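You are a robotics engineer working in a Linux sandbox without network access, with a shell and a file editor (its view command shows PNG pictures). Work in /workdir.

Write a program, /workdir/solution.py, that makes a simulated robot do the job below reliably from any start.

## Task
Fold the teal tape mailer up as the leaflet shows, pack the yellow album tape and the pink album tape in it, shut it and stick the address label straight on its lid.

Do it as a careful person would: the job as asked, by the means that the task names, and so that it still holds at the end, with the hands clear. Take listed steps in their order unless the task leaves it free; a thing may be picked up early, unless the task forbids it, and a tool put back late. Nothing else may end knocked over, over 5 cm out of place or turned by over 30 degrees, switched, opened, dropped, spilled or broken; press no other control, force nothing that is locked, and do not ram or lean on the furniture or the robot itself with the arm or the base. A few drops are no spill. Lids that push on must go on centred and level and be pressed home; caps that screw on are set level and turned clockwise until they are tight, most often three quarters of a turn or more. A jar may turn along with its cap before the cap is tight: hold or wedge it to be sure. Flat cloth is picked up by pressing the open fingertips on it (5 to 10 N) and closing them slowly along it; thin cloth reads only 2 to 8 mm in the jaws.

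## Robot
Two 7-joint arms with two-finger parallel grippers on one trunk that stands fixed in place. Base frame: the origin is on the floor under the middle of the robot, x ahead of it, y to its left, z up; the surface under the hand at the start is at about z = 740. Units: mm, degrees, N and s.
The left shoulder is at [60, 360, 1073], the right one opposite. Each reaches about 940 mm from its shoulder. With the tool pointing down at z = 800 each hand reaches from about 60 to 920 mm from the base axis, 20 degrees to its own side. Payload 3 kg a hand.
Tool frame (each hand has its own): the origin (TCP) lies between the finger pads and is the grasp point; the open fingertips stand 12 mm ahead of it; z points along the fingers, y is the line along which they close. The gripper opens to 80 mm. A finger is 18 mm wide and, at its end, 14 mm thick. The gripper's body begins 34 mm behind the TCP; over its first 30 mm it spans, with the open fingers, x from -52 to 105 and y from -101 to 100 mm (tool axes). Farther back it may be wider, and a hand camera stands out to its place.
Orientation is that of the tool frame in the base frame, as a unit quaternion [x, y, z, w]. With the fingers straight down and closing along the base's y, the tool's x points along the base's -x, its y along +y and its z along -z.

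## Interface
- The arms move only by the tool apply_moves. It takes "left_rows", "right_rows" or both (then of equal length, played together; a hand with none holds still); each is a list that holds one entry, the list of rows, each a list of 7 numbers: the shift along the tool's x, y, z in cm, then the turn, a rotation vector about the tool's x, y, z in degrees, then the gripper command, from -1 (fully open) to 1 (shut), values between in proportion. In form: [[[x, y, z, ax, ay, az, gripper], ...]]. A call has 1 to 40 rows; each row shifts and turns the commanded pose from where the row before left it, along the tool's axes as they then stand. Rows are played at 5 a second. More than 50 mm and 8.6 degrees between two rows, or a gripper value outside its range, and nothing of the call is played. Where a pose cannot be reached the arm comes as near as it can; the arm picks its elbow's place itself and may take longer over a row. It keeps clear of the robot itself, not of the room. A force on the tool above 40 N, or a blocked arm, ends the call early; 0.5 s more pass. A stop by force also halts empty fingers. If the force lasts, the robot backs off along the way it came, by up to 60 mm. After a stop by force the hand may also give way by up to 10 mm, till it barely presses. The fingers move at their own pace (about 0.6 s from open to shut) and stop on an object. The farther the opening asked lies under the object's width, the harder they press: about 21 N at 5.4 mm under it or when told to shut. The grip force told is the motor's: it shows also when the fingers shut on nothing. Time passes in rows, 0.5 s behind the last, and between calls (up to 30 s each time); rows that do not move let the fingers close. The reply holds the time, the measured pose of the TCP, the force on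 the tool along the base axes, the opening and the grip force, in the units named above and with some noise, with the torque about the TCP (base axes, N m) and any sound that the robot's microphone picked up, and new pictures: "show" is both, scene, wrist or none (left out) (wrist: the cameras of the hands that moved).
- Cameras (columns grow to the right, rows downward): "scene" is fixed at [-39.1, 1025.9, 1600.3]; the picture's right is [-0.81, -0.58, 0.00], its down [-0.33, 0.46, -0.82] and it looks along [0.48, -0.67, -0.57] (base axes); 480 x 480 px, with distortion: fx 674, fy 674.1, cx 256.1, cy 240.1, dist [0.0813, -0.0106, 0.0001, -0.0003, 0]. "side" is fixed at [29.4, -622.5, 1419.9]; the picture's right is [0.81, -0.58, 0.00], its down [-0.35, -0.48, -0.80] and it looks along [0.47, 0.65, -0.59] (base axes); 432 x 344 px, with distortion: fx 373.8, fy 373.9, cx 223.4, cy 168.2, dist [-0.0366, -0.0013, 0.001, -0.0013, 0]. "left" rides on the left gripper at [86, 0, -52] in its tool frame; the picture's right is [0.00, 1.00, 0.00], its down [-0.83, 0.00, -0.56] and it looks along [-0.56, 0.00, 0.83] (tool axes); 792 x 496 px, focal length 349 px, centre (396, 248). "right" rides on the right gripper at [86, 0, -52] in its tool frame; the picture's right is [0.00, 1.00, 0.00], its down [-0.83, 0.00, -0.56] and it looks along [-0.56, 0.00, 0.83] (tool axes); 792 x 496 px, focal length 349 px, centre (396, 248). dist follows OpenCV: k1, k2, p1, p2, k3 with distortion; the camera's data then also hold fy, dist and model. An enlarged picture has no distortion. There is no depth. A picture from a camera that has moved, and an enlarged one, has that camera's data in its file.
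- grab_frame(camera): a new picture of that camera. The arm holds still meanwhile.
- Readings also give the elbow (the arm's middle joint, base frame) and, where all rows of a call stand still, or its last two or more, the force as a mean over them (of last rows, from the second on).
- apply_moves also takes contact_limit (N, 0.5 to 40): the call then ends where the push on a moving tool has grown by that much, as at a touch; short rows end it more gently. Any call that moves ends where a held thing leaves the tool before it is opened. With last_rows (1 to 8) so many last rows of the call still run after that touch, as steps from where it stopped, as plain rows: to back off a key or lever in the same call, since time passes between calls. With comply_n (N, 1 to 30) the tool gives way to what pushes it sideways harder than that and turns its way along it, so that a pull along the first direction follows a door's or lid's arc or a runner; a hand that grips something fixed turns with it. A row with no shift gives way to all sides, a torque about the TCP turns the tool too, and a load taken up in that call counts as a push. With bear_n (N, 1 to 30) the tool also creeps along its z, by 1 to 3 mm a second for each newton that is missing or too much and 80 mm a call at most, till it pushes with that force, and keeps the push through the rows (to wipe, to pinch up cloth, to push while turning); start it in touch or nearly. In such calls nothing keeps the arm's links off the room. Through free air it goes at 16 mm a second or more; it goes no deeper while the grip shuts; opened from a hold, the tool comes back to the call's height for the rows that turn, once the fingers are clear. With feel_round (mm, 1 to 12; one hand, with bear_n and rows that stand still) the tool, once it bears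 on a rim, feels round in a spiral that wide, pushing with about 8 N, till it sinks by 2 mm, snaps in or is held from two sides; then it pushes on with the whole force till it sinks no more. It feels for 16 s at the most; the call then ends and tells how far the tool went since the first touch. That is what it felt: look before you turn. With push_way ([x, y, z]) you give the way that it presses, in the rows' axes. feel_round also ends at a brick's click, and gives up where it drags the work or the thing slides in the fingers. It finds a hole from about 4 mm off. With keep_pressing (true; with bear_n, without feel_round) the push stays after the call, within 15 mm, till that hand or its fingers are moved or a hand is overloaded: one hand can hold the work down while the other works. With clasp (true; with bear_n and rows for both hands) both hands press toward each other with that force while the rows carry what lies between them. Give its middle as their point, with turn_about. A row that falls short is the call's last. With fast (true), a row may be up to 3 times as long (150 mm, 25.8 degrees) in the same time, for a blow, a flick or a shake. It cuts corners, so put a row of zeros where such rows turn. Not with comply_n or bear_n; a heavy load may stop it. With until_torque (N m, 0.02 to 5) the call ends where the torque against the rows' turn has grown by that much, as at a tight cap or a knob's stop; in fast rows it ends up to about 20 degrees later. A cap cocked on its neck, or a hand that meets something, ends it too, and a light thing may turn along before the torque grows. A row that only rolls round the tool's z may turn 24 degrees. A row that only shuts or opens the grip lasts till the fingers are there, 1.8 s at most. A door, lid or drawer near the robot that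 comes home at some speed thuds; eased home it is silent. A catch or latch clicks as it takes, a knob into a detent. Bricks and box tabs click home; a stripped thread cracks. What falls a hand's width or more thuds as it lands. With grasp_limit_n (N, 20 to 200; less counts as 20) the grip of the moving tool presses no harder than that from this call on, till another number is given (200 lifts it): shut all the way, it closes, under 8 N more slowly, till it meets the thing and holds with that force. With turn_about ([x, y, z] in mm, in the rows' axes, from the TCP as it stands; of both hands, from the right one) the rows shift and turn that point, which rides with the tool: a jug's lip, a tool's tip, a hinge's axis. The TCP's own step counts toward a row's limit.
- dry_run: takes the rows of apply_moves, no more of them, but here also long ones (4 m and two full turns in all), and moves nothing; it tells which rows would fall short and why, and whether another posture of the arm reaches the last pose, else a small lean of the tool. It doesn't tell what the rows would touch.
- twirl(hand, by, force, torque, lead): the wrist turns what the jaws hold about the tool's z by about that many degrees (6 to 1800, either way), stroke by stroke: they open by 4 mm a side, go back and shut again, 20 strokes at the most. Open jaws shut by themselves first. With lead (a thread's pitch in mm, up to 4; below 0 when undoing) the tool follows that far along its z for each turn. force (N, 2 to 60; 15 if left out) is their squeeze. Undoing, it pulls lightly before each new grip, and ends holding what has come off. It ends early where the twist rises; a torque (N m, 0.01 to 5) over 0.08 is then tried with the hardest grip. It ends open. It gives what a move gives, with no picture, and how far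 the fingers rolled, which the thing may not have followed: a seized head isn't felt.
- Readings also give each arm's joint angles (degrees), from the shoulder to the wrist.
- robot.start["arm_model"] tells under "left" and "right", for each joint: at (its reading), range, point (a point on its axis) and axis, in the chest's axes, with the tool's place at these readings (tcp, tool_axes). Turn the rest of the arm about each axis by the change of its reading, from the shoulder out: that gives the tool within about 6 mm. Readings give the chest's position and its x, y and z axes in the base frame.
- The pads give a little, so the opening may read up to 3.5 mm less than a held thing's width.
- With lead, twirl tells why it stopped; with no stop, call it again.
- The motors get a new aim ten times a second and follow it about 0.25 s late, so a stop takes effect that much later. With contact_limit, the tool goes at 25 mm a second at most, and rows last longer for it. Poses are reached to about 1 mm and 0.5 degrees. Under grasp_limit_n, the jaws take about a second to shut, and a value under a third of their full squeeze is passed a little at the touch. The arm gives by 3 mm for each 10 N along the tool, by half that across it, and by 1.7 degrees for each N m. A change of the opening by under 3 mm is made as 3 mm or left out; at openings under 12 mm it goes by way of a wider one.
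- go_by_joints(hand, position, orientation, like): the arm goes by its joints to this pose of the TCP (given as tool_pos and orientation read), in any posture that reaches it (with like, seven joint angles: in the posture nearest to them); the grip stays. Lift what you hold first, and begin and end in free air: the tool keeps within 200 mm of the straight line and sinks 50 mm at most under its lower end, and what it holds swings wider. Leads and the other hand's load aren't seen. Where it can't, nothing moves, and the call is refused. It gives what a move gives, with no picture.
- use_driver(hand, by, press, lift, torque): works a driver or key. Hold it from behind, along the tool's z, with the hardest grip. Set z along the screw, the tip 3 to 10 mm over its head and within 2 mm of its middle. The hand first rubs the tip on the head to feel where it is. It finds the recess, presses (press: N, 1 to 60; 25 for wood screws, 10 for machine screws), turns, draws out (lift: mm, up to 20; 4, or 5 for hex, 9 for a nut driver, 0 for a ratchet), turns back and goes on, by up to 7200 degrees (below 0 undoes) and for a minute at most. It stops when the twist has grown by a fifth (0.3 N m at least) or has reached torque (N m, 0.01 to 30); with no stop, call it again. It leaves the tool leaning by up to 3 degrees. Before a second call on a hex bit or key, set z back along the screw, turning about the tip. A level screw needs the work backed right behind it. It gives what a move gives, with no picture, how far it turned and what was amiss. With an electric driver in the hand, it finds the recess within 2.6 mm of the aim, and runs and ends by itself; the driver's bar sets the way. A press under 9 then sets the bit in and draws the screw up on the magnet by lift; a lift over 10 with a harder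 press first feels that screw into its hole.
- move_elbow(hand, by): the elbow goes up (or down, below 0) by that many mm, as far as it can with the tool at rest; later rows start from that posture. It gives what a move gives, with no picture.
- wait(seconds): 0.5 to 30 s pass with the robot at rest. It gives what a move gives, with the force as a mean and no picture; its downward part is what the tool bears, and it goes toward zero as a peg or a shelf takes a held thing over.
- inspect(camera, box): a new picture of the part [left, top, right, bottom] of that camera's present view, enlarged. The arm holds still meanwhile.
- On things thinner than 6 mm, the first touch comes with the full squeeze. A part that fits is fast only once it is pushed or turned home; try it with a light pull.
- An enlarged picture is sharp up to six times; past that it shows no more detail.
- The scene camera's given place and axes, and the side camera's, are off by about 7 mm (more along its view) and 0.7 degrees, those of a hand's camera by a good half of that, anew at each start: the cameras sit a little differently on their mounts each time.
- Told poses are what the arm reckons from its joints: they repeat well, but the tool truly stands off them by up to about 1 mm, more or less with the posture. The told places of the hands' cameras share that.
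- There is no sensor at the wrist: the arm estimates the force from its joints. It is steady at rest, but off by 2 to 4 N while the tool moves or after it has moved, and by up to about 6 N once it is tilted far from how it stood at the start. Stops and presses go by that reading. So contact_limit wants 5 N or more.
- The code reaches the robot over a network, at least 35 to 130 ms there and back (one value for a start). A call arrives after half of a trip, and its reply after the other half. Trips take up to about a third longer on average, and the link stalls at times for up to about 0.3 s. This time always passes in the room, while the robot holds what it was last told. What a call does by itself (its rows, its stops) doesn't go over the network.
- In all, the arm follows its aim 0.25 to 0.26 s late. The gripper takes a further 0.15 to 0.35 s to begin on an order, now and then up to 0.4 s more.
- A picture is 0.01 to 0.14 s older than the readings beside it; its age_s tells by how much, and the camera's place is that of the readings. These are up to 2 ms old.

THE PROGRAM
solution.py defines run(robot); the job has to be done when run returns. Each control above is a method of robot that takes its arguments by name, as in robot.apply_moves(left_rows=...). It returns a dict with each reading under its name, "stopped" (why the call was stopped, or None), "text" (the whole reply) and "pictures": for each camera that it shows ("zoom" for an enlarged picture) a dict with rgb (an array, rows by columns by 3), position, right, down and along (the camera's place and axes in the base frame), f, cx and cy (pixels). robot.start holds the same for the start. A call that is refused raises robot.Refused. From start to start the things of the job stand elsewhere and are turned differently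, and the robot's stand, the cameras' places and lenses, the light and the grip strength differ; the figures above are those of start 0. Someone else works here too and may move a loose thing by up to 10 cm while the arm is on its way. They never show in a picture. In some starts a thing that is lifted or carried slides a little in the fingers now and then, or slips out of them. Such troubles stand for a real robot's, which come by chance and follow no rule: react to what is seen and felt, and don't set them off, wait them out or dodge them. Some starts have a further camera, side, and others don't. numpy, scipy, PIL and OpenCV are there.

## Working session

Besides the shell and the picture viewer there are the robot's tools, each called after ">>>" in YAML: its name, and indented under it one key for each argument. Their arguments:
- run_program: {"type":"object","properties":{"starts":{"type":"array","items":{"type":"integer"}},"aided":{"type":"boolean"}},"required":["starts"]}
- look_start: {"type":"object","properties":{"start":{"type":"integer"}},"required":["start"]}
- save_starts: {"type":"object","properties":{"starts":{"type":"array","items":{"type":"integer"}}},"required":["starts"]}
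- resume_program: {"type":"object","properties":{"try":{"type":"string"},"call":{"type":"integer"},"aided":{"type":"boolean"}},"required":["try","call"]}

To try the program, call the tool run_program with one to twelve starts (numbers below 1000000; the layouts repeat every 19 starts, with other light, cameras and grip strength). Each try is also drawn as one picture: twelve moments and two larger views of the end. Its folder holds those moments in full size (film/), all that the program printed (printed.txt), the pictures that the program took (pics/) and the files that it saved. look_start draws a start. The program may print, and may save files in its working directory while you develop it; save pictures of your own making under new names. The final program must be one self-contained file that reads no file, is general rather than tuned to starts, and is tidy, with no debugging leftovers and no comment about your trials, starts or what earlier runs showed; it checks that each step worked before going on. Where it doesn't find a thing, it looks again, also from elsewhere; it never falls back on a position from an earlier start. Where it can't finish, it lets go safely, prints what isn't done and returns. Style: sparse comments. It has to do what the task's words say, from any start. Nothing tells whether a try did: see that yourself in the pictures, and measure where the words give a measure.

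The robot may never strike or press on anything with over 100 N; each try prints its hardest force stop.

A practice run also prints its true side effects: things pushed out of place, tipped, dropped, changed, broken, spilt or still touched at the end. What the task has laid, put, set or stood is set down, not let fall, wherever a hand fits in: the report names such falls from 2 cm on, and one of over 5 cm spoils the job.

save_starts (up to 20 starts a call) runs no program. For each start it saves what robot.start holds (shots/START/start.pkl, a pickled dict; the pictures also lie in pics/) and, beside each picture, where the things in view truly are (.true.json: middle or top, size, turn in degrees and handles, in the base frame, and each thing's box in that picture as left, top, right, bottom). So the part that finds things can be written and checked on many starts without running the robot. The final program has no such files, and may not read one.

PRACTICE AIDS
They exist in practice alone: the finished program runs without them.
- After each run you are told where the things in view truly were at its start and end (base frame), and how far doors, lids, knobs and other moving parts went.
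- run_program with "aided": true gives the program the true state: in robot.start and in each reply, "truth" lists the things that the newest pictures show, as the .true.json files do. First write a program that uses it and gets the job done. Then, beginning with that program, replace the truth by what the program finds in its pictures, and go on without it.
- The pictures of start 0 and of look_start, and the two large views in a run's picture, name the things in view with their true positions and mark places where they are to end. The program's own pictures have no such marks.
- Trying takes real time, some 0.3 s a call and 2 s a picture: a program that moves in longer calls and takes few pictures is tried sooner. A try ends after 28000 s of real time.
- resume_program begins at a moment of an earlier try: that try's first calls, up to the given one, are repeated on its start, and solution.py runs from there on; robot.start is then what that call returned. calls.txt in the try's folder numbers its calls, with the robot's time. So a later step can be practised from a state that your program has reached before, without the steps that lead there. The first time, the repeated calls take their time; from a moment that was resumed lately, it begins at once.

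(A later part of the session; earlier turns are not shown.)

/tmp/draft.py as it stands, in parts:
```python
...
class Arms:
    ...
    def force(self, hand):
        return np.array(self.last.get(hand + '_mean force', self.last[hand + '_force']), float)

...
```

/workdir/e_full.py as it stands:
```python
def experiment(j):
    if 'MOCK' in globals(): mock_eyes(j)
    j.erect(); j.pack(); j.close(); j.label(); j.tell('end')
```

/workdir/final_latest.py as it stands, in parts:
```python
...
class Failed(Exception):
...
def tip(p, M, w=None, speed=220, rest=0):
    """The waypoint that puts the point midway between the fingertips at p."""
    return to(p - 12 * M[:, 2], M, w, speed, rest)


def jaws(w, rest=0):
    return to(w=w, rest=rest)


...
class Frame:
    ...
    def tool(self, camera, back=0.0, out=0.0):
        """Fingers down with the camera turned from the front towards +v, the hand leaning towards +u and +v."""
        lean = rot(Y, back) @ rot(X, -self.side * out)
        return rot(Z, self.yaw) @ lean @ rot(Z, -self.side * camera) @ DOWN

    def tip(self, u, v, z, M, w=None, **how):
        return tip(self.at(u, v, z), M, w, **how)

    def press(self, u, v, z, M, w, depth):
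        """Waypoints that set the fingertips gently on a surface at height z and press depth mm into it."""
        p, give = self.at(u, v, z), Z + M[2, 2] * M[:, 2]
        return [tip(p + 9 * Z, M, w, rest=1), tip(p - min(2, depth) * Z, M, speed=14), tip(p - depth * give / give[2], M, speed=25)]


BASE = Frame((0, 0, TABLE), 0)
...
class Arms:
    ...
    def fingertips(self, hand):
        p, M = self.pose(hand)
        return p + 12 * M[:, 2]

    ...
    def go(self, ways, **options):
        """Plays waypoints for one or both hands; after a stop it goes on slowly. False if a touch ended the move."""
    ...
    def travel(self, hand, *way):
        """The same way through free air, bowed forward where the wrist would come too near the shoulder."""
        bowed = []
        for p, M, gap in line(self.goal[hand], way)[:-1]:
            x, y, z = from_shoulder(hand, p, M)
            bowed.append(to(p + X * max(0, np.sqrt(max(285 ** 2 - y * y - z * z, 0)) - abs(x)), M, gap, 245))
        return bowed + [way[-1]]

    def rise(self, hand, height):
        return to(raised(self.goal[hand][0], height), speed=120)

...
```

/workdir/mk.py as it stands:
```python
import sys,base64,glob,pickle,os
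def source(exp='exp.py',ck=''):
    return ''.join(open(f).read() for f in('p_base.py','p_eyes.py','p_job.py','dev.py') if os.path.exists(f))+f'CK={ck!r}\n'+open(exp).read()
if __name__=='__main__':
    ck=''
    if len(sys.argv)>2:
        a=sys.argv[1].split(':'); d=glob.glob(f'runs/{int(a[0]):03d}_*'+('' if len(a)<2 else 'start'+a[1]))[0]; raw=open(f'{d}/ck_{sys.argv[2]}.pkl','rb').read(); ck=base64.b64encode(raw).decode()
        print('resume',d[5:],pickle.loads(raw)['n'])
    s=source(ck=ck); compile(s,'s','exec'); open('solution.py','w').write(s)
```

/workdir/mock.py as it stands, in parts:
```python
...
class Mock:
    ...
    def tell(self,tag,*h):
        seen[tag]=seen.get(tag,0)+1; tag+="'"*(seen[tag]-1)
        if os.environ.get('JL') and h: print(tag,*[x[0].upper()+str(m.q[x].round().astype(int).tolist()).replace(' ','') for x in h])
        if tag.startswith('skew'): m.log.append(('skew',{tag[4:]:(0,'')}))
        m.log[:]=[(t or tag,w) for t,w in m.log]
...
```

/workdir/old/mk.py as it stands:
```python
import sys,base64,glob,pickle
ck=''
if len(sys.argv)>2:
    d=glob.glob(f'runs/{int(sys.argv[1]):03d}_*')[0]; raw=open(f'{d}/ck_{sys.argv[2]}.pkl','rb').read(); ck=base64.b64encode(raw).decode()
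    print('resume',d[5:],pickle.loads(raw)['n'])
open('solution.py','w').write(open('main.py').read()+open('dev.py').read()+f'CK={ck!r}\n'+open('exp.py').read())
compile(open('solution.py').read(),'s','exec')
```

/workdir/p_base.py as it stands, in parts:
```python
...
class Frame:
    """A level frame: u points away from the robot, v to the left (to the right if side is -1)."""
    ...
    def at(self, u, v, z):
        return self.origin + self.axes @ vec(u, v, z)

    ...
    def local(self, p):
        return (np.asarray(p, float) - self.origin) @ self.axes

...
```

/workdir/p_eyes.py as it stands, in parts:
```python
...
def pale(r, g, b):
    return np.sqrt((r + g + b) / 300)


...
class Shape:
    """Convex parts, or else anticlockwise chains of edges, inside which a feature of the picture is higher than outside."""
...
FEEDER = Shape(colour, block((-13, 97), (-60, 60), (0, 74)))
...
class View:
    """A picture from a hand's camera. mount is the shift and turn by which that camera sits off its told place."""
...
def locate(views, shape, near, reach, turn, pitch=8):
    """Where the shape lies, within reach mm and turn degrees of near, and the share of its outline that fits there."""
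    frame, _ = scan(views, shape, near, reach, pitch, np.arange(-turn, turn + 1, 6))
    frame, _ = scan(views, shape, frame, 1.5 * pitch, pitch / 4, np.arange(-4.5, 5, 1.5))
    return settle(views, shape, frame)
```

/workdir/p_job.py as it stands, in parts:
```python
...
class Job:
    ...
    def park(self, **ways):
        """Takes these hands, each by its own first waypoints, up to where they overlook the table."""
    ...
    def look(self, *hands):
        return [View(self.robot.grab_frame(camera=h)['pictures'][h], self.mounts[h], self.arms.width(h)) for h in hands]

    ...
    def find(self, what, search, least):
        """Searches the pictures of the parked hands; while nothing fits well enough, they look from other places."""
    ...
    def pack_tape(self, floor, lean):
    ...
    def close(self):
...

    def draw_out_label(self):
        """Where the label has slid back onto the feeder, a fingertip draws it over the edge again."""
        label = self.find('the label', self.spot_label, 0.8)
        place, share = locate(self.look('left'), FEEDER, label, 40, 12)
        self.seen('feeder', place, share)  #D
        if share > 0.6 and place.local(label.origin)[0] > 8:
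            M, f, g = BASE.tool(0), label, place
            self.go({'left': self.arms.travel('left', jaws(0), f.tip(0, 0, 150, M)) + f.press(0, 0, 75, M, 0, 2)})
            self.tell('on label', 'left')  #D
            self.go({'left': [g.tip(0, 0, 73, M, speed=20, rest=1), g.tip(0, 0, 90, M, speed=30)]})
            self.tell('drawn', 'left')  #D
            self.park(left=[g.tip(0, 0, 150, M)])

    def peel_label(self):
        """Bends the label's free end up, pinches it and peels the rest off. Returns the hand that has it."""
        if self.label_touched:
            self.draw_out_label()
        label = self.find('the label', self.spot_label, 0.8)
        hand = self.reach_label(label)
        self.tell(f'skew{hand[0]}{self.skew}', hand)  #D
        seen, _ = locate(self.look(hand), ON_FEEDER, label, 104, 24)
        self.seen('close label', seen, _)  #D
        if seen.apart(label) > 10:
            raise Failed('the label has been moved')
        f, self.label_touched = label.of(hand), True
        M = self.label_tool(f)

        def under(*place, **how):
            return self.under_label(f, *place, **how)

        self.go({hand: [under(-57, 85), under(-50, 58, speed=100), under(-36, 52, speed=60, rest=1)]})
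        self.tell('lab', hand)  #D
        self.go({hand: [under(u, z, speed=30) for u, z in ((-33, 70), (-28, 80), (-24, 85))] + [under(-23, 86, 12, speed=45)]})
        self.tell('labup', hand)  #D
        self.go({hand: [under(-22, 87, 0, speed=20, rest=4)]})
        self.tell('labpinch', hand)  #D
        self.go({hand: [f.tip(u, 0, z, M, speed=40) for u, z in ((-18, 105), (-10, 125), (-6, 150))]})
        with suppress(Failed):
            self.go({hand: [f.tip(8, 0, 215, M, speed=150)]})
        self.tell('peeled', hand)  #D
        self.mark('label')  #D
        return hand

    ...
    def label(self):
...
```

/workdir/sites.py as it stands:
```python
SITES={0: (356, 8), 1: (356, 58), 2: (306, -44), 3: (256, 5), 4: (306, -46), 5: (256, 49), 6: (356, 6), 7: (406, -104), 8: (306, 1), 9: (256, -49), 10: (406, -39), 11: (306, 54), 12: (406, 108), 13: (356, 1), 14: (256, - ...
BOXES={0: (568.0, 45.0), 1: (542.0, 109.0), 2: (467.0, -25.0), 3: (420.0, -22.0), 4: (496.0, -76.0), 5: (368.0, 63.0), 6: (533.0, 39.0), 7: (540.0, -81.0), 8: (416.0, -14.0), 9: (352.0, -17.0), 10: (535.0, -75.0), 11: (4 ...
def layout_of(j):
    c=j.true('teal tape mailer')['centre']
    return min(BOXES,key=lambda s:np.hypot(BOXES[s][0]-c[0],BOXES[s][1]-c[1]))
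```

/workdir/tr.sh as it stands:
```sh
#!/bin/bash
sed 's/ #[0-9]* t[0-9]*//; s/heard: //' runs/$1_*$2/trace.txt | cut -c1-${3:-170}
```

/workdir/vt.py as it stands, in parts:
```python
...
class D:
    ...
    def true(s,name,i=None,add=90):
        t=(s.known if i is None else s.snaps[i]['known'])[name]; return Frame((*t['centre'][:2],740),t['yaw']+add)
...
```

View /workdir/v/a.png

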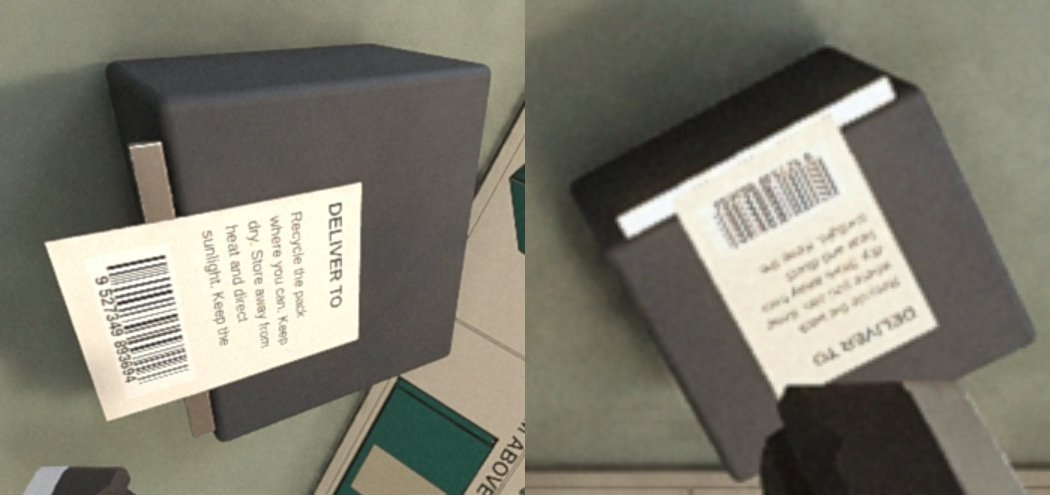

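```bash
cd /workdir; cat > t_feeder.py <<'E'
import glob,json,pickle,os,cv2,sys
exec(''.join(open(f).read() for f in('p_base.py','p_eyes.py')))
def load(f,mount):
    d=json.load(open(f[:-4]+'.json')); p=dict(d); p['rgb']=cv2.imread(f)[...,::-1].copy()
    return View(p,mount,80)
rng=np.random.default_rng(0); out=[]
def dark(r,g,b): return -2*pale(r,g,b)
SH={'colour':FEEDER,'dark':Shape(dark,*FEEDER.parts)}
for d in sorted(glob.glob('runs/*/snaps.pkl')):
    D=os.path.dirname(d)
    if int(D[5:8])<100: continue
    S=pickle.load(open(d,'rb')); P=sorted(glob.glob(D+'/pics/*_left.png')); P=[p for p in P if not p.endswith('000_left.png')]
    L=[s for s in S if s['cam']=='left']
    if len(L)!=len(P) or len(L)<12: continue
    c=[(s,p) for s,p in zip(L,P) if s['line']=='find' and 'label feeder' in s['known'] and s['n']>150 and abs(s['known']['address label']['centre'][2]-815)<2 and abs(s['pose'][0][2]-1076)<8]
    if not c: continue
    s,p=c[-1]; t=s['known']['label feeder']; T=Frame((*t['centre'][:2],740),t['yaw']+90); T=Frame(T.at(-38,0,0),T.yaw)
    v=load(p,s['mount']); near=Frame(T.at(rng.uniform(0,35),rng.uniform(-8,8),0),T.yaw+rng.uniform(-5,5)); o=[]
    for k,sh in SH.items():
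        f,share=locate([v],sh,near,40,12); e=T.local(f.origin); o+=[share,e[0],e[1],f.yaw-T.yaw]
    out.append(o)
out=np.array(out); print(len(out))
for q in(0,5,25,50,75,95,100): print(q,np.percentile(out,q,axis=0).round(2))
E
python3 t_feeder.py
```

```text
46
0 [  0.67  -6.99 -23.72  -1.62   0.34 -12.97  -7.99  -1.38]
5 [ 0.69 -2.11 -4.4  -1.28  0.47 -2.22 -5.39 -0.9 ]
25 [ 0.77 -0.9  -0.95 -0.02  0.72 -0.93 -0.79  0.11]
50 [ 0.82  0.15 -0.06  0.5   0.76 -0.14 -0.07  0.38]
75 [0.86 1.26 0.91 1.13 0.8  1.41 1.2  0.85]
95 [0.92 4.02 2.81 4.39 0.88 3.42 2.59 4.59]
100 [ 1.    5.92  3.09 16.9   0.89 16.61  2.97  8.11]
```

```bash
cd /workdir; python3 - <<'E'
s=open('p_job.py').read()
a=s.index("        place, share = locate(self.look('left'), FEEDER"); b=s.index("    def peel_label(self):")
s=s[:a]+'''        feeder, share = locate(self.look('left'), FEEDER, label, 40, 12)
        back, M = feeder.local(label.origin)[0], BASE.tool(0)
        self.seen(f'feeder {back:.0f}', feeder, share)  #D
        if share > 0.6 and back > 8:
            self.go({'left': self.arms.travel('left', jaws(0), label.tip(10, 0, 150, M)) + label.press(10, 0, 75, M, 0, 2)})
            self.tell('on label', 'left')  #D
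            self.go({'left': [label.tip(10 - back, 0, z, M, speed=20, rest=1) for z in (73, 85)]})
            self.tell('drawn', 'left')  #D
            self.park(left=[self.arms.rise('left', 160)])

'''+s[b:]
open('p_job.py','w').write(s)
E
cat > e_lab3.py <<'E'
def experiment(j):
    j.label_touched=True
    j.label(); j.tell('end')
E
cat sites.py e_lab3.py > exp.py; python3 mk.py 130:230 closed
```

```text
resume 130_start230 191
```

>>> resume_program:
  try: "129_start230"
  call: 214
  aided: true

```text
start 230: the program ran to its end; ended at 658 s after 94 calls; force stops 1, the hardest at 40 N; side effects: none; picture: runs/141_start230/film.png
truly, at the start (base frame, mm): teal tape mailer middle [467.0, -25.0, 741.0], turned -100.0 degrees; yellow album tape middle [525.0, -407.0, 783.0], turned 100.0 degrees; teal tape mailer inside top [471.0, -25.0, 743.0], turned -100.0 degrees; pink album tape middle [456.0, -419.0, 783.0], turned 100.0 degrees; address label middle [462.0, 330.0, 815.0], turned -60.0 degrees; teal tape mailer left front ear middle [401.0, 98.0, 741.0], turned to -0.0 degrees (shut 90.0, open 0.0); teal tape mailer front wall middle [381.0, -10.0, 741.0], turned to 0.0 degrees (shut 90.0, open 0.0); teal tape mailer left outer wall middle [487.0, 93.0, 741.0], turned to -0.0 degrees (shut 90.0, open 0.0); teal tape mailer left wall top middle [493.0, 126.0, 741.0], turned to 0.0 degrees (shut 90.0, open 0.0); teal tape mailer right inner wall middle [435.0, -208.0, 741.0], turned to 0.0 degrees (shut 90.0, open 0.0); tape holder middle [490.0, -413.0, 751.0], turned 100.0 degrees; teal tape mailer left inner wall middle [498.0, 159.0, 741.0], turned to 0.0 degrees (shut 90.0, open 0.0); teal tape mailer right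 wall top middle [441.0, -175.0, 741.0], turned to 0.0 degrees (shut 90.0, open 0.0); teal tape mailer right back ear middle [532.0, -148.0, 741.0], turned to 0.0 degrees (shut 90.0, open 0.0); teal tape mailer left back ear middle [570.0, 69.0, 741.0], turned to 0.0 degrees (shut 90.0, open 0.0); teal tape mailer right outer wall middle [446.0, -142.0, 741.0], turned to -0.0 degrees (shut 90.0, open 0.0)
truly, at the end (base frame, mm): teal tape mailer middle [440.0, -44.0, 741.0], turned -90.0 degrees; yellow album tape middle [460.0, -43.0, 751.0], turned 90.0 degrees; teal tape mailer inside top [444.0, -44.0, 743.0], turned -90.0 degrees; pink album tape middle [460.0, -43.0, 768.0], turned 90.0 degrees; address label middle [492.0, 346.0, 815.0], turned -59.0 degrees; teal tape mailer left wall top middle [441.0, 41.0, 803.0], turned to 82.5 degrees (shut 90.0, open 0.0); teal tape mailer right wall top middle [440.0, -129.0, 803.0], turned to 79.7 degrees (shut 90.0, open 0.0); teal tape mailer left outer wall middle [441.0, 44.0, 772.0], turned to 89.6 degrees (shut 90.0, open 0.0); teal tape mailer left front ear middle [409.0, 41.0, 771.0], turned to 89.5 degrees (shut 90.0, open 0.0); teal tape mailer right outer wall middle [440.0, -133.0, 772.0], turned to 89.6 degrees (shut 90.0, open 0.0); teal tape mailer right front ear middle [408.0, -129.0, 771.0], turned to 89.5 degrees (shut 90.0, open 0.0); teal tape mailer left lid wing middle [442.0, 29.0, 778.0], turned to 98.8 degrees (shut 90.0, open 0.0); teal tape mailer left inner wall middle [441.0, 37.0, 773.0], turned to 96.8 degrees (shut 90.0, open 0.0); teal tape mailer right lid wing middle [441.0, -119.0, 778.0], turned to 97.0 degrees (shut 90.0, open 0.0); teal tape mailer right inner wall middle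 [440.0, -126.0, 774.0], turned to 99.5 degrees (shut 90.0, open 0.0); teal tape mailer left back ear middle [472.0, 41.0, 770.0], turned to 89.5 degrees (shut 90.0, open 0.0)
truly, parts that move: teal tape mailer left front ear turns from 90 (shut) to 0 (open) degrees: -0 at the start, -0.2 to 148.8 on the way, 89.5 at the end; teal tape mailer front wall turns from 90 (shut) to 0 (open) degrees: 0 at the start, -31.3 to 92.5 on the way, 89.5 at the end; teal tape mailer left outer wall turns from 90 (shut) to 0 (open) degrees: -0 at the start, -0 to 90.4 on the way, 89.6 at the end; teal tape mailer left wall top turns from 90 (shut) to 0 (open) degrees: 0 at the start, 0 to 99.1 on the way, 82.5 at the end; teal tape mailer right inner wall turns from 90 (shut) to 0 (open) degrees: 0 at the start, 0 to 120.7 on the way, 99.5 at the end; teal tape mailer left inner wall turns from 90 (shut) to 0 (open) degrees: 0 at the start, 0 to 117.4 on the way, 96.8 at the end; teal tape mailer right wall top turns from 90 (shut) to 0 (open) degrees: 0 at the start, 0 to 80 on the way, 79.7 at the end; teal tape mailer right back ear turns from 90 (shut) to 0 (open) degrees: 0 at the start, -0.2 to 133.4 on the way, 89.5 at the end
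Trying again: the label is not in the hand.
Trying again: the label is not in the hand.
FAILED the label is not in the hand
fail t641 L(-6,-18,141.5) F(1,-1,-0) w0.0 R(84,-12,251.0) F(-1,-0,0) w0.0 box(1,-1,1) y0 t0 lid=92 lwt=82 riw=100 rlw=97 rwt=80 tuck=88 ~P(21,1,28)y90t0 ~Y(21,1,11)y90t0
```

```bash
cd /workdir; ./tr.sh 141 230 200 | sed 's/ box(.*~A/ ~A/; s/ box(.*//' | cut -c1-130
```

```text
  > the label 0.85 (484,343,31) err(-1.5,2.2,-0.3)
  > feeder 22 0.90 (465,332,30)
on label L(52,392,75.8) F(0,-0,7) w0.0
drawn L(33,381,85.4) F(1,1,-2) w0.0
  > the label 0.83 (484,343,31) err(-1.7,2.0,-0.3)
skewl0 L(34,381,155.6) F(0,-1,0) w80.0
  > close label 0.97 (487,343,31) err(0.9,0.5,-0.4)
lab L(40,384,72.8) F(-6,-5,0) w80.0
labup L(26,375,88.4) F(-5,-2,-2) w15.2
labpinch L(23,373,88.0) F(-5,-4,-0) w11.8
peeled L(50,390,215.4) F(1,-1,-1) w0.0
[ck label #210]
hanging L(-6,-19,141.6) F(1,1,-1) w0.0 R(84,-11,251.7) F(0,-0,1) w0.0
  > follow mailer 0.62 (440,-43,-0) err(-0.4,1.0,-0.2)
  > hanging [  0.2 -14.9   0.2  -0.2  -0.1 -13.4] 0.25
again: the label is not in the hand L(-6,-19,141.6) F(1,1,-1) w0.0 R(84,-11,251.7) F(0,-0,1) w0.0
  > the label 0.85 (483,343,30) err(-0.8,1.9,0.4)
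  > feeder 22 0.86 (464,332,30)
on label L(51,392,75.7) F(-1,1,8) w0.0
drawn L(33,381,84.7) F(0,0,-3) w0.0
  > the label 0.85 (483,343,30) err(-0.8,1.9,0.4)
skewl0 L(33,381,156.0) F(1,-1,-0) w79.8
  > close label 1.00 (486,343,30) err(1.4,0.9,0.4)
lab L(39,385,72.7) F(-4,-5,1) w80.0
labup L(26,376,88.2) F(-2,-5,-2) w15.2
labpinch L(21,373,88.5) F(-6,-4,1) w10.6
  ! 240 stopped in row 4 (left hand): the force on the tool passed its limit at 40 N (the readings
peeled L(50,390,214.9) F(2,1,-2) w0.0
[ck label #242]
hanging L(-6,-18,142.2) F(1,-1,0) w0.0 R(84,-11,251.7) F(-1,-1,0) w0.0
  > follow mailer 0.62 (440,-43,-0) err(-0.2,1.0,-0.2)
  > hanging [ -1.7 -14.8   0.1  -0.1  -0.6 -13. ] 0.22
again: the label is not in the hand L(-6,-18,142.2) F(1,-1,0) w0.0 R(84,-11,251.7) F(-1,-1,0) w0.0
  > the label 0.87 (486,345,31) err(-1.0,1.7,-0.4)
  > feeder 22 0.86 (467,334,30)
on label L(54,394,75.9) F(-2,0,10) w0.0
drawn L(35,382,84.8) F(0,2,-2) w0.0
  > the label 0.85 (487,345,31) err(-0.7,1.3,-0.2)
skewl0 L(37,384,154.0) F(-0,-0,-0) w80.0
  > close label 0.97 (489,345,31) err(1.3,0.1,-0.3)
lab L(43,387,72.4) F(-6,-4,2) w80.0
labup L(29,378,87.6) F(-4,-5,-3) w15.1
labpinch L(26,376,87.2) F(-4,-1,0) w12.1
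peeled L(53,393,215.1) F(-1,-0,-3) w0.0
[ck label #273]
hanging L(-6,-18,141.5) F(1,-1,-0) w0.0 R(84,-12,251.0) F(-1,-0,0) w0.0
  > follow mailer 0.62 (440,-43,-0) err(-0.4,1.1,-0.2)
  > hanging [  2.1 -15.3   0.5  -0.2   0.9 -13.8] 0.28
again: the label is not in the hand L(-6,-18,141.5) F(1,-1,-0) w0.0 R(84,-12,251.0) F(-1,-0,0) w0.0
fail L(-6,-18,141.5) F(1,-1,-0) w0.0 R(84,-12,251.0) F(-1,-0,0) w0.0
```

```bash
cd /workdir; cat > e_lab4.py <<'E'
def experiment(j):
    j.look('left'); L=j.tframe('address label'); F=j.tframe('label feeder'); M=BASE.tool(0)
    def rep(tag):
        Fo=(L.axes.T@j.arms.force('left')).round(0); p=L.local(j.arms.fingertips('left')).round(1)
        j.look('left'); j.robot.grab_frame(camera='scene')
        print(tag,p,Fo,'label',L.local(j.true('address label')['centre']).round(0),'feeder',F.local(j.true('label feeder')['centre']).round(0))
    j.go({'left':j.arms.travel('left',jaws(0),L.tip(10,0,150,M))})
    for u,d in((10,1),(-30,2),(30,2),(10,5),(10,9)):
        j.go({'left':L.press(u,0,75,M,0,d)})
        j.go({'left':[L.tip(u-10,0,75-d,M,speed=10,rest=2)]}); rep(f'{u} {d}')
        j.go({'left':[L.tip(u-10,0,90,M,speed=30)]})
    j.park(left=[j.arms.rise('left',160)])
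E
cat sites.py e_lab4.py > exp.py; python3 mk.py 130:230 closed
```

```text
resume 130_start230 191
```

>>> resume_program:
  try: "129_start230"
  call: 214
  aided: true

```text
start 230: the program ran to its end; ended at 527 s after 30 calls; force stops 0; side effects: none; picture: runs/142_start230/film.png
truly, at the start (base frame, mm): teal tape mailer middle [467.0, -25.0, 741.0], turned -100.0 degrees; yellow album tape middle [525.0, -407.0, 783.0], turned 100.0 degrees; teal tape mailer inside top [471.0, -25.0, 743.0], turned -100.0 degrees; pink album tape middle [456.0, -419.0, 783.0], turned 100.0 degrees; address label middle [462.0, 330.0, 815.0], turned -60.0 degrees; teal tape mailer left front ear middle [401.0, 98.0, 741.0], turned to -0.0 degrees (shut 90.0, open 0.0); teal tape mailer front wall middle [381.0, -10.0, 741.0], turned to 0.0 degrees (shut 90.0, open 0.0); teal tape mailer left outer wall middle [487.0, 93.0, 741.0], turned to -0.0 degrees (shut 90.0, open 0.0); teal tape mailer left wall top middle [493.0, 126.0, 741.0], turned to 0.0 degrees (shut 90.0, open 0.0); teal tape mailer right inner wall middle [435.0, -208.0, 741.0], turned to 0.0 degrees (shut 90.0, open 0.0); tape holder middle [490.0, -413.0, 751.0], turned 100.0 degrees; teal tape mailer left inner wall middle [498.0, 159.0, 741.0], turned to 0.0 degrees (shut 90.0, open 0.0); teal tape mailer right wall top middle [441.0, -175.0, 741.0], turned to 0.0 degrees (shut 90.0, open 0.0); teal tape mailer right back ear middle [532.0, -148.0, 741.0], turned to 0.0 degrees (shut 90.0, open 0.0); teal tape mailer left back ear middle [570.0, 69.0, 741.0], turned to 0.0 degrees (shut 90.0, open 0.0); teal tape mailer right outer wall middle [446.0, -142.0, 741.0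], turned to -0.0 degrees (shut 90.0, open 0.0)
truly, at the end (base frame, mm): address label middle [485.0, 342.0, 815.0], turned -59.0 degrees; teal tape mailer left wall top middle [441.0, 41.0, 803.0], turned to 82.5 degrees (shut 90.0, open 0.0); teal tape mailer right wall top middle [440.0, -129.0, 803.0], turned to 79.7 degrees (shut 90.0, open 0.0); teal tape mailer left outer wall middle [441.0, 44.0, 772.0], turned to 89.6 degrees (shut 90.0, open 0.0); teal tape mailer right outer wall middle [440.0, -133.0, 772.0], turned to 89.6 degrees (shut 90.0, open 0.0); teal tape mailer right lid wing middle [441.0, -119.0, 778.0], turned to 97.0 degrees (shut 90.0, open 0.0); teal tape mailer right inner wall middle [440.0, -126.0, 774.0], turned to 99.5 degrees (shut 90.0, open 0.0); teal tape mailer left inner wall middle [441.0, 37.0, 773.0], turned to 96.8 degrees (shut 90.0, open 0.0); label feeder middle [495.0, 349.0, 777.0], turned -60.0 degrees; teal tape mailer lid middle [441.0, -44.0, 800.0], turned to 91.5 degrees (shut 90.0, open 0.0); tape holder middle [490.0, -413.0, 751.0], turned 100.0 degrees; teal tape mailer front wall middle [384.0, -44.0, 772.0], turned to 89.5 degrees (shut 90.0, open 0.0); teal tape mailer tuck flap middle [387.0, -44.0, 771.0], turned to 88.1 degrees (shut 90.0, open 0.0); teal tape mailer back wall middle [496.0, -44.0, 772.0], turned to 90.9 degrees (shut 90.0, open 0.0); preamp tube middle [470.0, -557.0, 780.0], turned -90.0 degrees; power tube middle [535.0, -557.0, 794.0], turned -90.0 degrees
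truly, parts that move: teal tape mailer left front ear turns from 90 (shut) to 0 (open) degrees: -0 at the start, -0 to -0 on the way, -0 at the end; teal tape mailer front wall turns from 90 (shut) to 0 (open) degrees: 0 at the start, 0 to 89.5 on the way, 89.5 at the end; teal tape mailer left outer wall turns from 90 (shut) to 0 (open) degrees: -0 at the start, -0 to 89.6 on the way, 89.6 at the end; teal tape mailer left wall top turns from 90 (shut) to 0 (open) degrees: 0 at the start, 0 to 82.5 on the way, 82.5 at the end; teal tape mailer right inner wall turns from 90 (shut) to 0 (open) degrees: 0 at the start, 0 to 99.5 on the way, 99.5 at the end; teal tape mailer left inner wall turns from 90 (shut) to 0 (open) degrees: 0 at the start, 0 to 96.8 on the way, 96.8 at the end; teal tape mailer right wall top turns from 90 (shut) to 0 (open) degrees: 0 at the start, 0 to 79.7 on the way, 79.7 at the end; teal tape mailer right back ear turns from 90 (shut) to 0 (open) degrees: 0 at the start, 0 to 0 on the way, 0 at the end
10 1 [ 2.1 -0.7 75.7] [4. 0. 5.] label [ 0.  0. 75.] feeder [ 0.  0. 37.]
-30 2 [-37.7  -0.8  75.9] [ 9. -1.  7.] label [-1.  1. 75.] feeder [ 0.  0. 37.]
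30 2 [21.9 -0.5 75.9] [ 7. -0.  7.] label [-1.  1. 75.] feeder [ 0.  0. 37.]
10 5 [ 4.5 -0.2 76. ] [12.  1. 15.] label [-1.  1. 75.] feeder [ 0.  0. 37.]
10 9 [ 7.4 -0.2 76. ] [15.  2. 27.] label [-1.  1. 75.] feeder [ 0.  0. 37.]
```

```bash
cd /workdir; python3 - <<'E'
s=open('p_job.py').read()
a=s.index("    def draw_out_label(self):"); b=s.index("    def peel_label(self):")
s=s[:a]+s[b:]
s=s.replace('''        if self.label_touched:
            self.draw_out_label()
        label = self.find('the label', self.spot_label, 0.8)
''','''        label = self.find('the label', self.spot_label, 0.8)
        if self.label_touched:
            feeder, share = locate(self.look('left'), FEEDER, label, 40, 12)
            if share > 0.6 and feeder.local(label.origin)[0] > 12:
                raise Failed('the label is stuck on top of the feeder')
''')
open('p_job.py','w').write(s)
E
diff old/p_job_129.py p_job.py | grep -v '#D' | grep '^>' | cut -c1-150 | tail -14
cat sites.py e_full.py > exp.py; LIM=4 python3 mock.py exp.py 2>&1 | tail -4 | cut -c1-200
cat > e_pass.py <<'E'
def experiment(j):
    j.look('right'); y=j.tframe('yellow album tape',0); p=j.true('tape holder')
    j.slots=[]; j.stray=y
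    j.pack_tape(19.8,43); j.tell('packed'); j.close(); j.label(); j.tell('end')
E
cat sites.py e_pass.py > exp.py; python3 mk.py 130:235 packed
```

```text
> 
>         for presses in [(12, 9, 6.5)] + [(12, 9, 6.5, 4.5)] * 5:
>             self.arms.heard = ''  # a new squeeze draws the tabs out again
>             squeeze_and_press(presses)
>             if clicked():
>                 return self.go({hand: [astride(86, 0, 21, 20, 20), astride(85, 0, 90, speed=80)]})
>         self.carrying, self.off_middle = 'left', 16 * end
>         v = -self.off_middle * b.tool(90)[:, 0] @ self.box.axes[:, 1] if hand == 'left' else 0
>             return self.box.tip(36 + (8.5 + low) * cos(lean) - (56 + d) * sin(lean), v,
>         if self.label_touched:
>             feeder, share = locate(self.look('left'), FEEDER, label, 40, 12)
>             if share > 0.6 and feeder.local(label.origin)[0] > 12:
>                 raise Failed('the label is stuck on top of the feeder')
>         f, self.label_touched = label.of(hand), True
be1 | L:labelfe l5p [15:3]
be' | R:picksup body [15]
be1' | R:picksup body [15:2]
end | Jr:pickup l6 [15]
resume 130_start235 148
```

>>> resume_program:
  try: "129_start235"
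  call: 153
  aided: true

```text
start 235: the program ran to its end; ended at 416 s after 44 calls; force stops 0; side effects: order tape a on the floor; order tape a was dropped, not set down; picture: runs/143_start235/film.png
truly, at the start (base frame, mm): teal tape mailer middle [540.0, -81.0, 741.0], turned -89.0 degrees; yellow album tape middle [592.0, -388.0, 783.0], turned 167.0 degrees; teal tape mailer inside top [544.0, -81.0, 743.0], turned -89.0 degrees; pink album tape middle [576.0, -456.0, 783.0], turned 167.0 degrees; address label middle [498.0, 280.0, 815.0], turned -104.0 degrees; tape holder middle [584.0, -422.0, 751.0], turned 167.0 degrees; teal tape mailer right inner wall middle [544.0, -267.0, 741.0], turned to 0.0 degrees (shut 90.0, open 0.0); teal tape mailer right wall top middle [543.0, -234.0, 741.0], turned to 0.0 degrees (shut 90.0, open 0.0); teal tape mailer right outer wall middle [543.0, -200.0, 741.0], turned to -0.0 degrees (shut 90.0, open 0.0); teal tape mailer right back ear middle [628.0, -189.0, 741.0], turned to 0.0 degrees (shut 90.0, open 0.0); label feeder middle [535.0, 271.0, 777.0], turned -104.0 degrees; teal tape mailer right front ear middle [457.0, -193.0, 741.0], turned to -0.0 degrees (shut 90.0, open 0.0); teal tape mailer left inner wall middle [536.0, 105.0, 741.0], turned to 0.0 degrees (shut 90.0, open 0.0); teal tape mailer left wall top middle [537.0, 72.0, 741.0], turned to 0.0 degrees (shut 90.0, open 0.0); teal tape mailer left outer wall middle [537.0, 38.0, 741.0], turned to -0.0 degrees (shut 90.0, open 0.0); teal tape mailer left front ear middle [452.0, 27.0, 741.0], turned to -0.0 degrees (shut 90.0, open 0.0)
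truly, at the end (base frame, mm): teal tape mailer middle [479.0, -43.0, 741.0], turned -90.0 degrees; yellow album tape middle [337.0, -131.0, 8.0], turned 55.0 degrees; teal tape mailer inside top [483.0, -43.0, 743.0], turned -90.0 degrees; pink album tape middle [499.0, -45.0, 751.0], turned -90.0 degrees; address label middle [498.0, 280.0, 815.0], turned -104.0 degrees; teal tape mailer tuck flap middle [550.0, -42.0, 938.0], turned to -1.4 degrees (shut 90.0, open 0.0); teal tape mailer left lid wing middle [542.0, 57.0, 858.0], turned to 0.9 degrees (shut 90.0, open 0.0); teal tape mailer left wall top middle [478.0, 42.0, 804.0], turned to 72.3 degrees (shut 90.0, open 0.0); teal tape mailer lid middle [543.0, -43.0, 857.0], turned to -2.9 degrees (shut 90.0, open 0.0); teal tape mailer right lid wing middle [544.0, -142.0, 858.0], turned to -1.1 degrees (shut 90.0, open 0.0); teal tape mailer left inner wall middle [478.0, 38.0, 775.0], turned to 106.8 degrees (shut 90.0, open 0.0); teal tape mailer left outer wall middle [478.0, 45.0, 772.0], turned to 89.8 degrees (shut 90.0, open 0.0); teal tape mailer left back ear middle [511.0, 42.0, 772.0], turned to 89.5 degrees (shut 90.0, open 0.0); teal tape mailer right wall top middle [479.0, -128.0, 803.0], turned to 82.3 degrees (shut 90.0, open 0.0); teal tape mailer front wall middle [422.0, -43.0, 772.0], turned to 89.1 degrees (shut 90.0, open 0.0); label feeder middle [535.0, 271.0, 777.0], turned -104.0 degrees
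truly, parts that move: teal tape mailer right inner wall turns from 90 (shut) to 0 (open) degrees: 0 at the start, 0 to 118.9 on the way, 97 at the end; teal tape mailer right wall top turns from 90 (shut) to 0 (open) degrees: 0 at the start, 0 to 87.6 on the way, 82.3 at the end; teal tape mailer right outer wall turns from 90 (shut) to 0 (open) degrees: -0 at the start, -0 to 90.5 on the way, 89.6 at the end; teal tape mailer right back ear turns from 90 (shut) to 0 (open) degrees: 0 at the start, 0 to 91 on the way, 89.5 at the end; teal tape mailer right front ear turns from 90 (shut) to 0 (open) degrees: -0 at the start, -1.4 to 150.3 on the way, 89.5 at the end; teal tape mailer left inner wall turns from 90 (shut) to 0 (open) degrees: 0 at the start, 0 to 113.1 on the way, 106.8 at the end; teal tape mailer left wall top turns from 90 (shut) to 0 (open) degrees: 0 at the start, 0 to 79.6 on the way, 72.3 at the end; teal tape mailer left outer wall turns from 90 (shut) to 0 (open) degrees: -0 at the start, -0 to 90.4 on the way, 89.8 at the end
Trying again: the fallen tape is not to be seen.
Trying again: the fallen tape is not to be seen.
FAILED the fallen tape is not to be seen
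fail t406 L(-84,181,324.8) F(0,0,-1) w80.1 R(-144,-148,199.8) F(1,1,2) w79.6 box(-1,-1,1) y-0 t0 lid=-3 lwt=72 riw=97 rwt=82 ~P(19,-3,11)y-90t180
```

```bash
cd /workdir; ./tr.sh 143 235 220 | grep -E '^(passed|in |packed|level|c68|shut|closed|again|fail|end|  !)' | sed 's/ F([^)]*)//g' | cut -c1-190
```

```text
again: the fallen tape is not to be seen L(-84,180,324.8) w80.1 R(-144,-149,200.4) w79.6 box(-1,-0,1) y-0 t0 lid=-3 lwt=72 riw=97 rwt=82 ~P(19,-3,11)y-90t180
again: the fallen tape is not to be seen L(-84,181,324.8) w80.1 R(-144,-149,200.0) w79.6 box(-1,-1,1) y-1 t0 lid=-3 lwt=72 riw=97 rwt=82 ~P(19,-3,11)y-91t180
again: the fallen tape is not to be seen L(-84,181,324.8) w80.1 R(-144,-148,199.8) w79.6 box(-1,-1,1) y-0 t0 lid=-3 lwt=72 riw=97 rwt=82 ~P(19,-3,11)y-90t180
fail L(-84,181,324.8) w80.1 R(-144,-148,199.8) w79.6 box(-1,-1,1) y-0 t0 lid=-3 lwt=72 riw=97 rwt=82 ~P(19,-3,11)y-90t180
```

```bash
cd /workdir; head -12 runs/143_start235/calls.txt | tr '\n' ';'; head -8 runs/143_start235/trace.txt | cut -c1-200; ls runs/143_start235/pics/*.png | head -8 | xargs -n1 basename | tr '\n' ' '; python3 - <<'E'
import pickle,cv2,glob,numpy as np
S=pickle.load(open('/workdir/runs/143_start235/snaps.pkl','rb'))
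for s in S[:14]: print(s['n'],s['cam'],s['line'],s['known']['yellow album tape']['centre'],s['pose'][0].round(0))
P=sorted(glob.glob('/workdir/runs/143_start235/pics/*_right.png'))[:6]
ims=[cv2.resize(cv2.imread(p),(475,298)) for p in P]
for i,p in zip(ims,P): cv2.putText(i,p[-13:],(4,16),0,0.55,(255,255,255),2)
cv2.imwrite('/workdir/v/a.png',np.vstack([np.hstack(ims[:3]),np.hstack(ims[3:6])]))
E
```

```text
1 1.4 s apply_moves;2 3.0 s apply_moves;3 7.4 s go_by_joints;4 11.8 s go_by_joints;5 12.0 s grab_frame;6 12.2 s grab_frame;7 14.2 s apply_moves;8 15.8 s go_by_joints;9 17.4 s go_by_joints;10 17.6 s grab_frame;11 17.7 s grab_frame;12 21.2 s apply_moves;  > the mailer 0.74 (480,-43,0) err(1.4,0.5,0.4)
  > filled 0.00
  > change 0.07 (388,68,96)
  > loose False 0 [ 5.  1.  1.  0. -0.  2.] 0.53 (385,-75,95)
  > loose False 0 [-12.  12.   1.   7.   9.   0.] 0.59 (385,-75,95)
  > loose True 0 [ 1. -0. -0.  0. -0. -1.] 0.52 (393,-75,135)
  > loose True 0 [ 0.  0.  3.  8. -8.  9.] 0.57 (393,-75,135)
  > loose False 0 [ 1. -3. -3. -1.  0. -0.] 0.61 (373,-75,90)
195_right.png 196_right.png 197_left.png 198_right.png 199_right.png 200_right.png 201_right.png 203_right.png 149 right experiment [337.0, -131.0, 8.0] [ 399. -332. 1076.]
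150 right pack_tape [337.0, -131.0, 8.0] [ 399. -332. 1076.]
151 left find [337.0, -131.0, 8.0] [ 399.  137. 1076.]
152 right find [337.0, -131.0, 8.0] [ 399. -332. 1076.]
153 right has_filled [337.0, -131.0, 8.0] [ 399. -332. 1076.]
154 right spot_change [337.0, -131.0, 8.0] [ 399. -332. 1076.]
155 right sight_tape [337.0, -131.0, 8.0] [ 399. -332. 1076.]
157 right sight_tape [337.0, -131.0, 8.0] [ 336. -192.  952.]
159 right sight_tape [337.0, -131.0, 8.0] [ 337. -192.  952.]
165 left find [337.0, -131.0, 8.0] [ 399.  137. 1076.]
166 right find [337.0, -131.0, 8.0] [ 399. -331. 1076.]
167 right has_filled [337.0, -131.0, 8.0] [ 399. -331. 1076.]
168 right spot_change [337.0, -131.0, 8.0] [ 399. -331. 1076.]
169 right sight_tape [337.0, -131.0, 8.0] [ 399. -331. 1076.]
```

View /workdir/v/a.png

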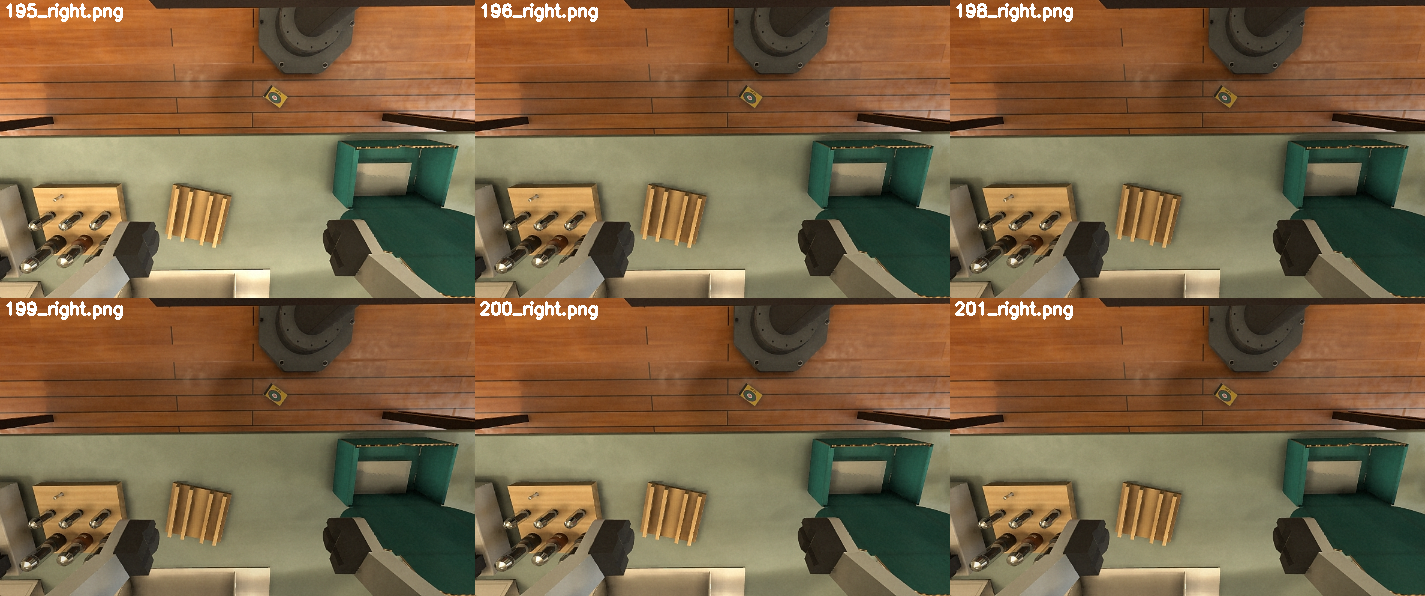

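```bash
cd /workdir && ls && cat fin.py && wc -l p_base.py p_eyes.py p_job.py
```

```text
__pycache__
card.py
data
dev.py
e_drop.py
e_drop2.py
e_drop3.py
e_full.py
e_lab.py
e_lab2.py
e_lab3.py
e_lab4.py
e_lid.py
e_lk.py
e_lk2.py
e_lock.py
e_pass.py
e_rest.py
e_roll.py
e_sq.py
e_survey.py
e_t.py
e_tip.py
exp.py
fast.py
fin.py
final_latest.py
geo.py
ikb.py
ikc.py
ikfit.py
jl.py
jl2.py
keep.sh
kin.py
lay.py
mk.py
mkd.sh
mock.py
mont.py
old
ortho.py
p_base.py
p_eyes.py
p_job.py
pics
post.py
probe.py
runs
shots
sites.py
solution.py
start0
startposes.pkl
sum.sh
t_159.py
t_186.py
t_avg.py
t_blank.py
t_box.py
t_cal.py
t_cal2.py
t_chk.py
t_close.py
t_crop.py
t_end.py
t_exp.py
t_feeder.py
t_in.py
t_in2.py
t_j.py
t_j2.py
t_job.py
t_lab.py
t_loose.py
t_mat.py
t_mos.py
t_near.py
t_path.py
t_rack.py
t_rosy.py
t_rosy2.py
t_start.py
t_start2.py
t_two.py
t_v.py
t_v2.py
t_x.py
tp.sh
tr.sh
util.py
v
vt.py
import re,ast
src=''
for f in ('p_base.py','p_eyes.py','p_job.py'):
    t=''.join(l for l in open(f) if not l.rstrip().endswith('#D'))
    src=(src.rstrip('\n')+'\n\n\n' if src else '')+t.strip('\n')+'\n'
assert not re.search(r'MOCK|\.tell\(|\.seen\(|\.mark\(|\.note\(|#D|truth|open\(',src)
compile(src,'s','exec'); open('solution.py','w').write(src); open('final_latest.py','w').write(src)
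tree=ast.parse(src)
names=[n.id for n in ast.walk(tree) if isinstance(n,ast.Name) and isinstance(n.ctx,ast.Load)]+[n.attr for n in ast.walk(tree) if isinstance(n,ast.Attribute) and isinstance(n.ctx,ast.Load)]
for n in ast.walk(tree):
    if isinstance(n,(ast.FunctionDef,ast.ClassDef)):
        if n.name not in names and n.name not in('run','__init__'): print('unused def',n.name)
    if isinstance(n,ast.FunctionDef):
        loads={m.id for m in ast.walk(n) if isinstance(m,ast.Name) and isinstance(m.ctx,ast.Load)}
        stores={m.id for m in ast.walk(n) if isinstance(m,ast.Name) and isinstance(m.ctx,ast.Store)}|{a.arg for a in n.args.args}
        u=stores-loads-{'_','self'}
        if u: print('unused in',n.name,u)
for n in tree.body:
    if isinstance(n,ast.Assign):
        for m in ast.walk(n.targets[0]):
            if isinstance(m,ast.Name) and m.id not in names: print('unused global',m.id)
print(len(src.split('\n')),'lines; longest',max(map(len,src.split('\n'))))
  227 p_base.py
  172 p_eyes.py
  931 p_job.py
 1330 total
```

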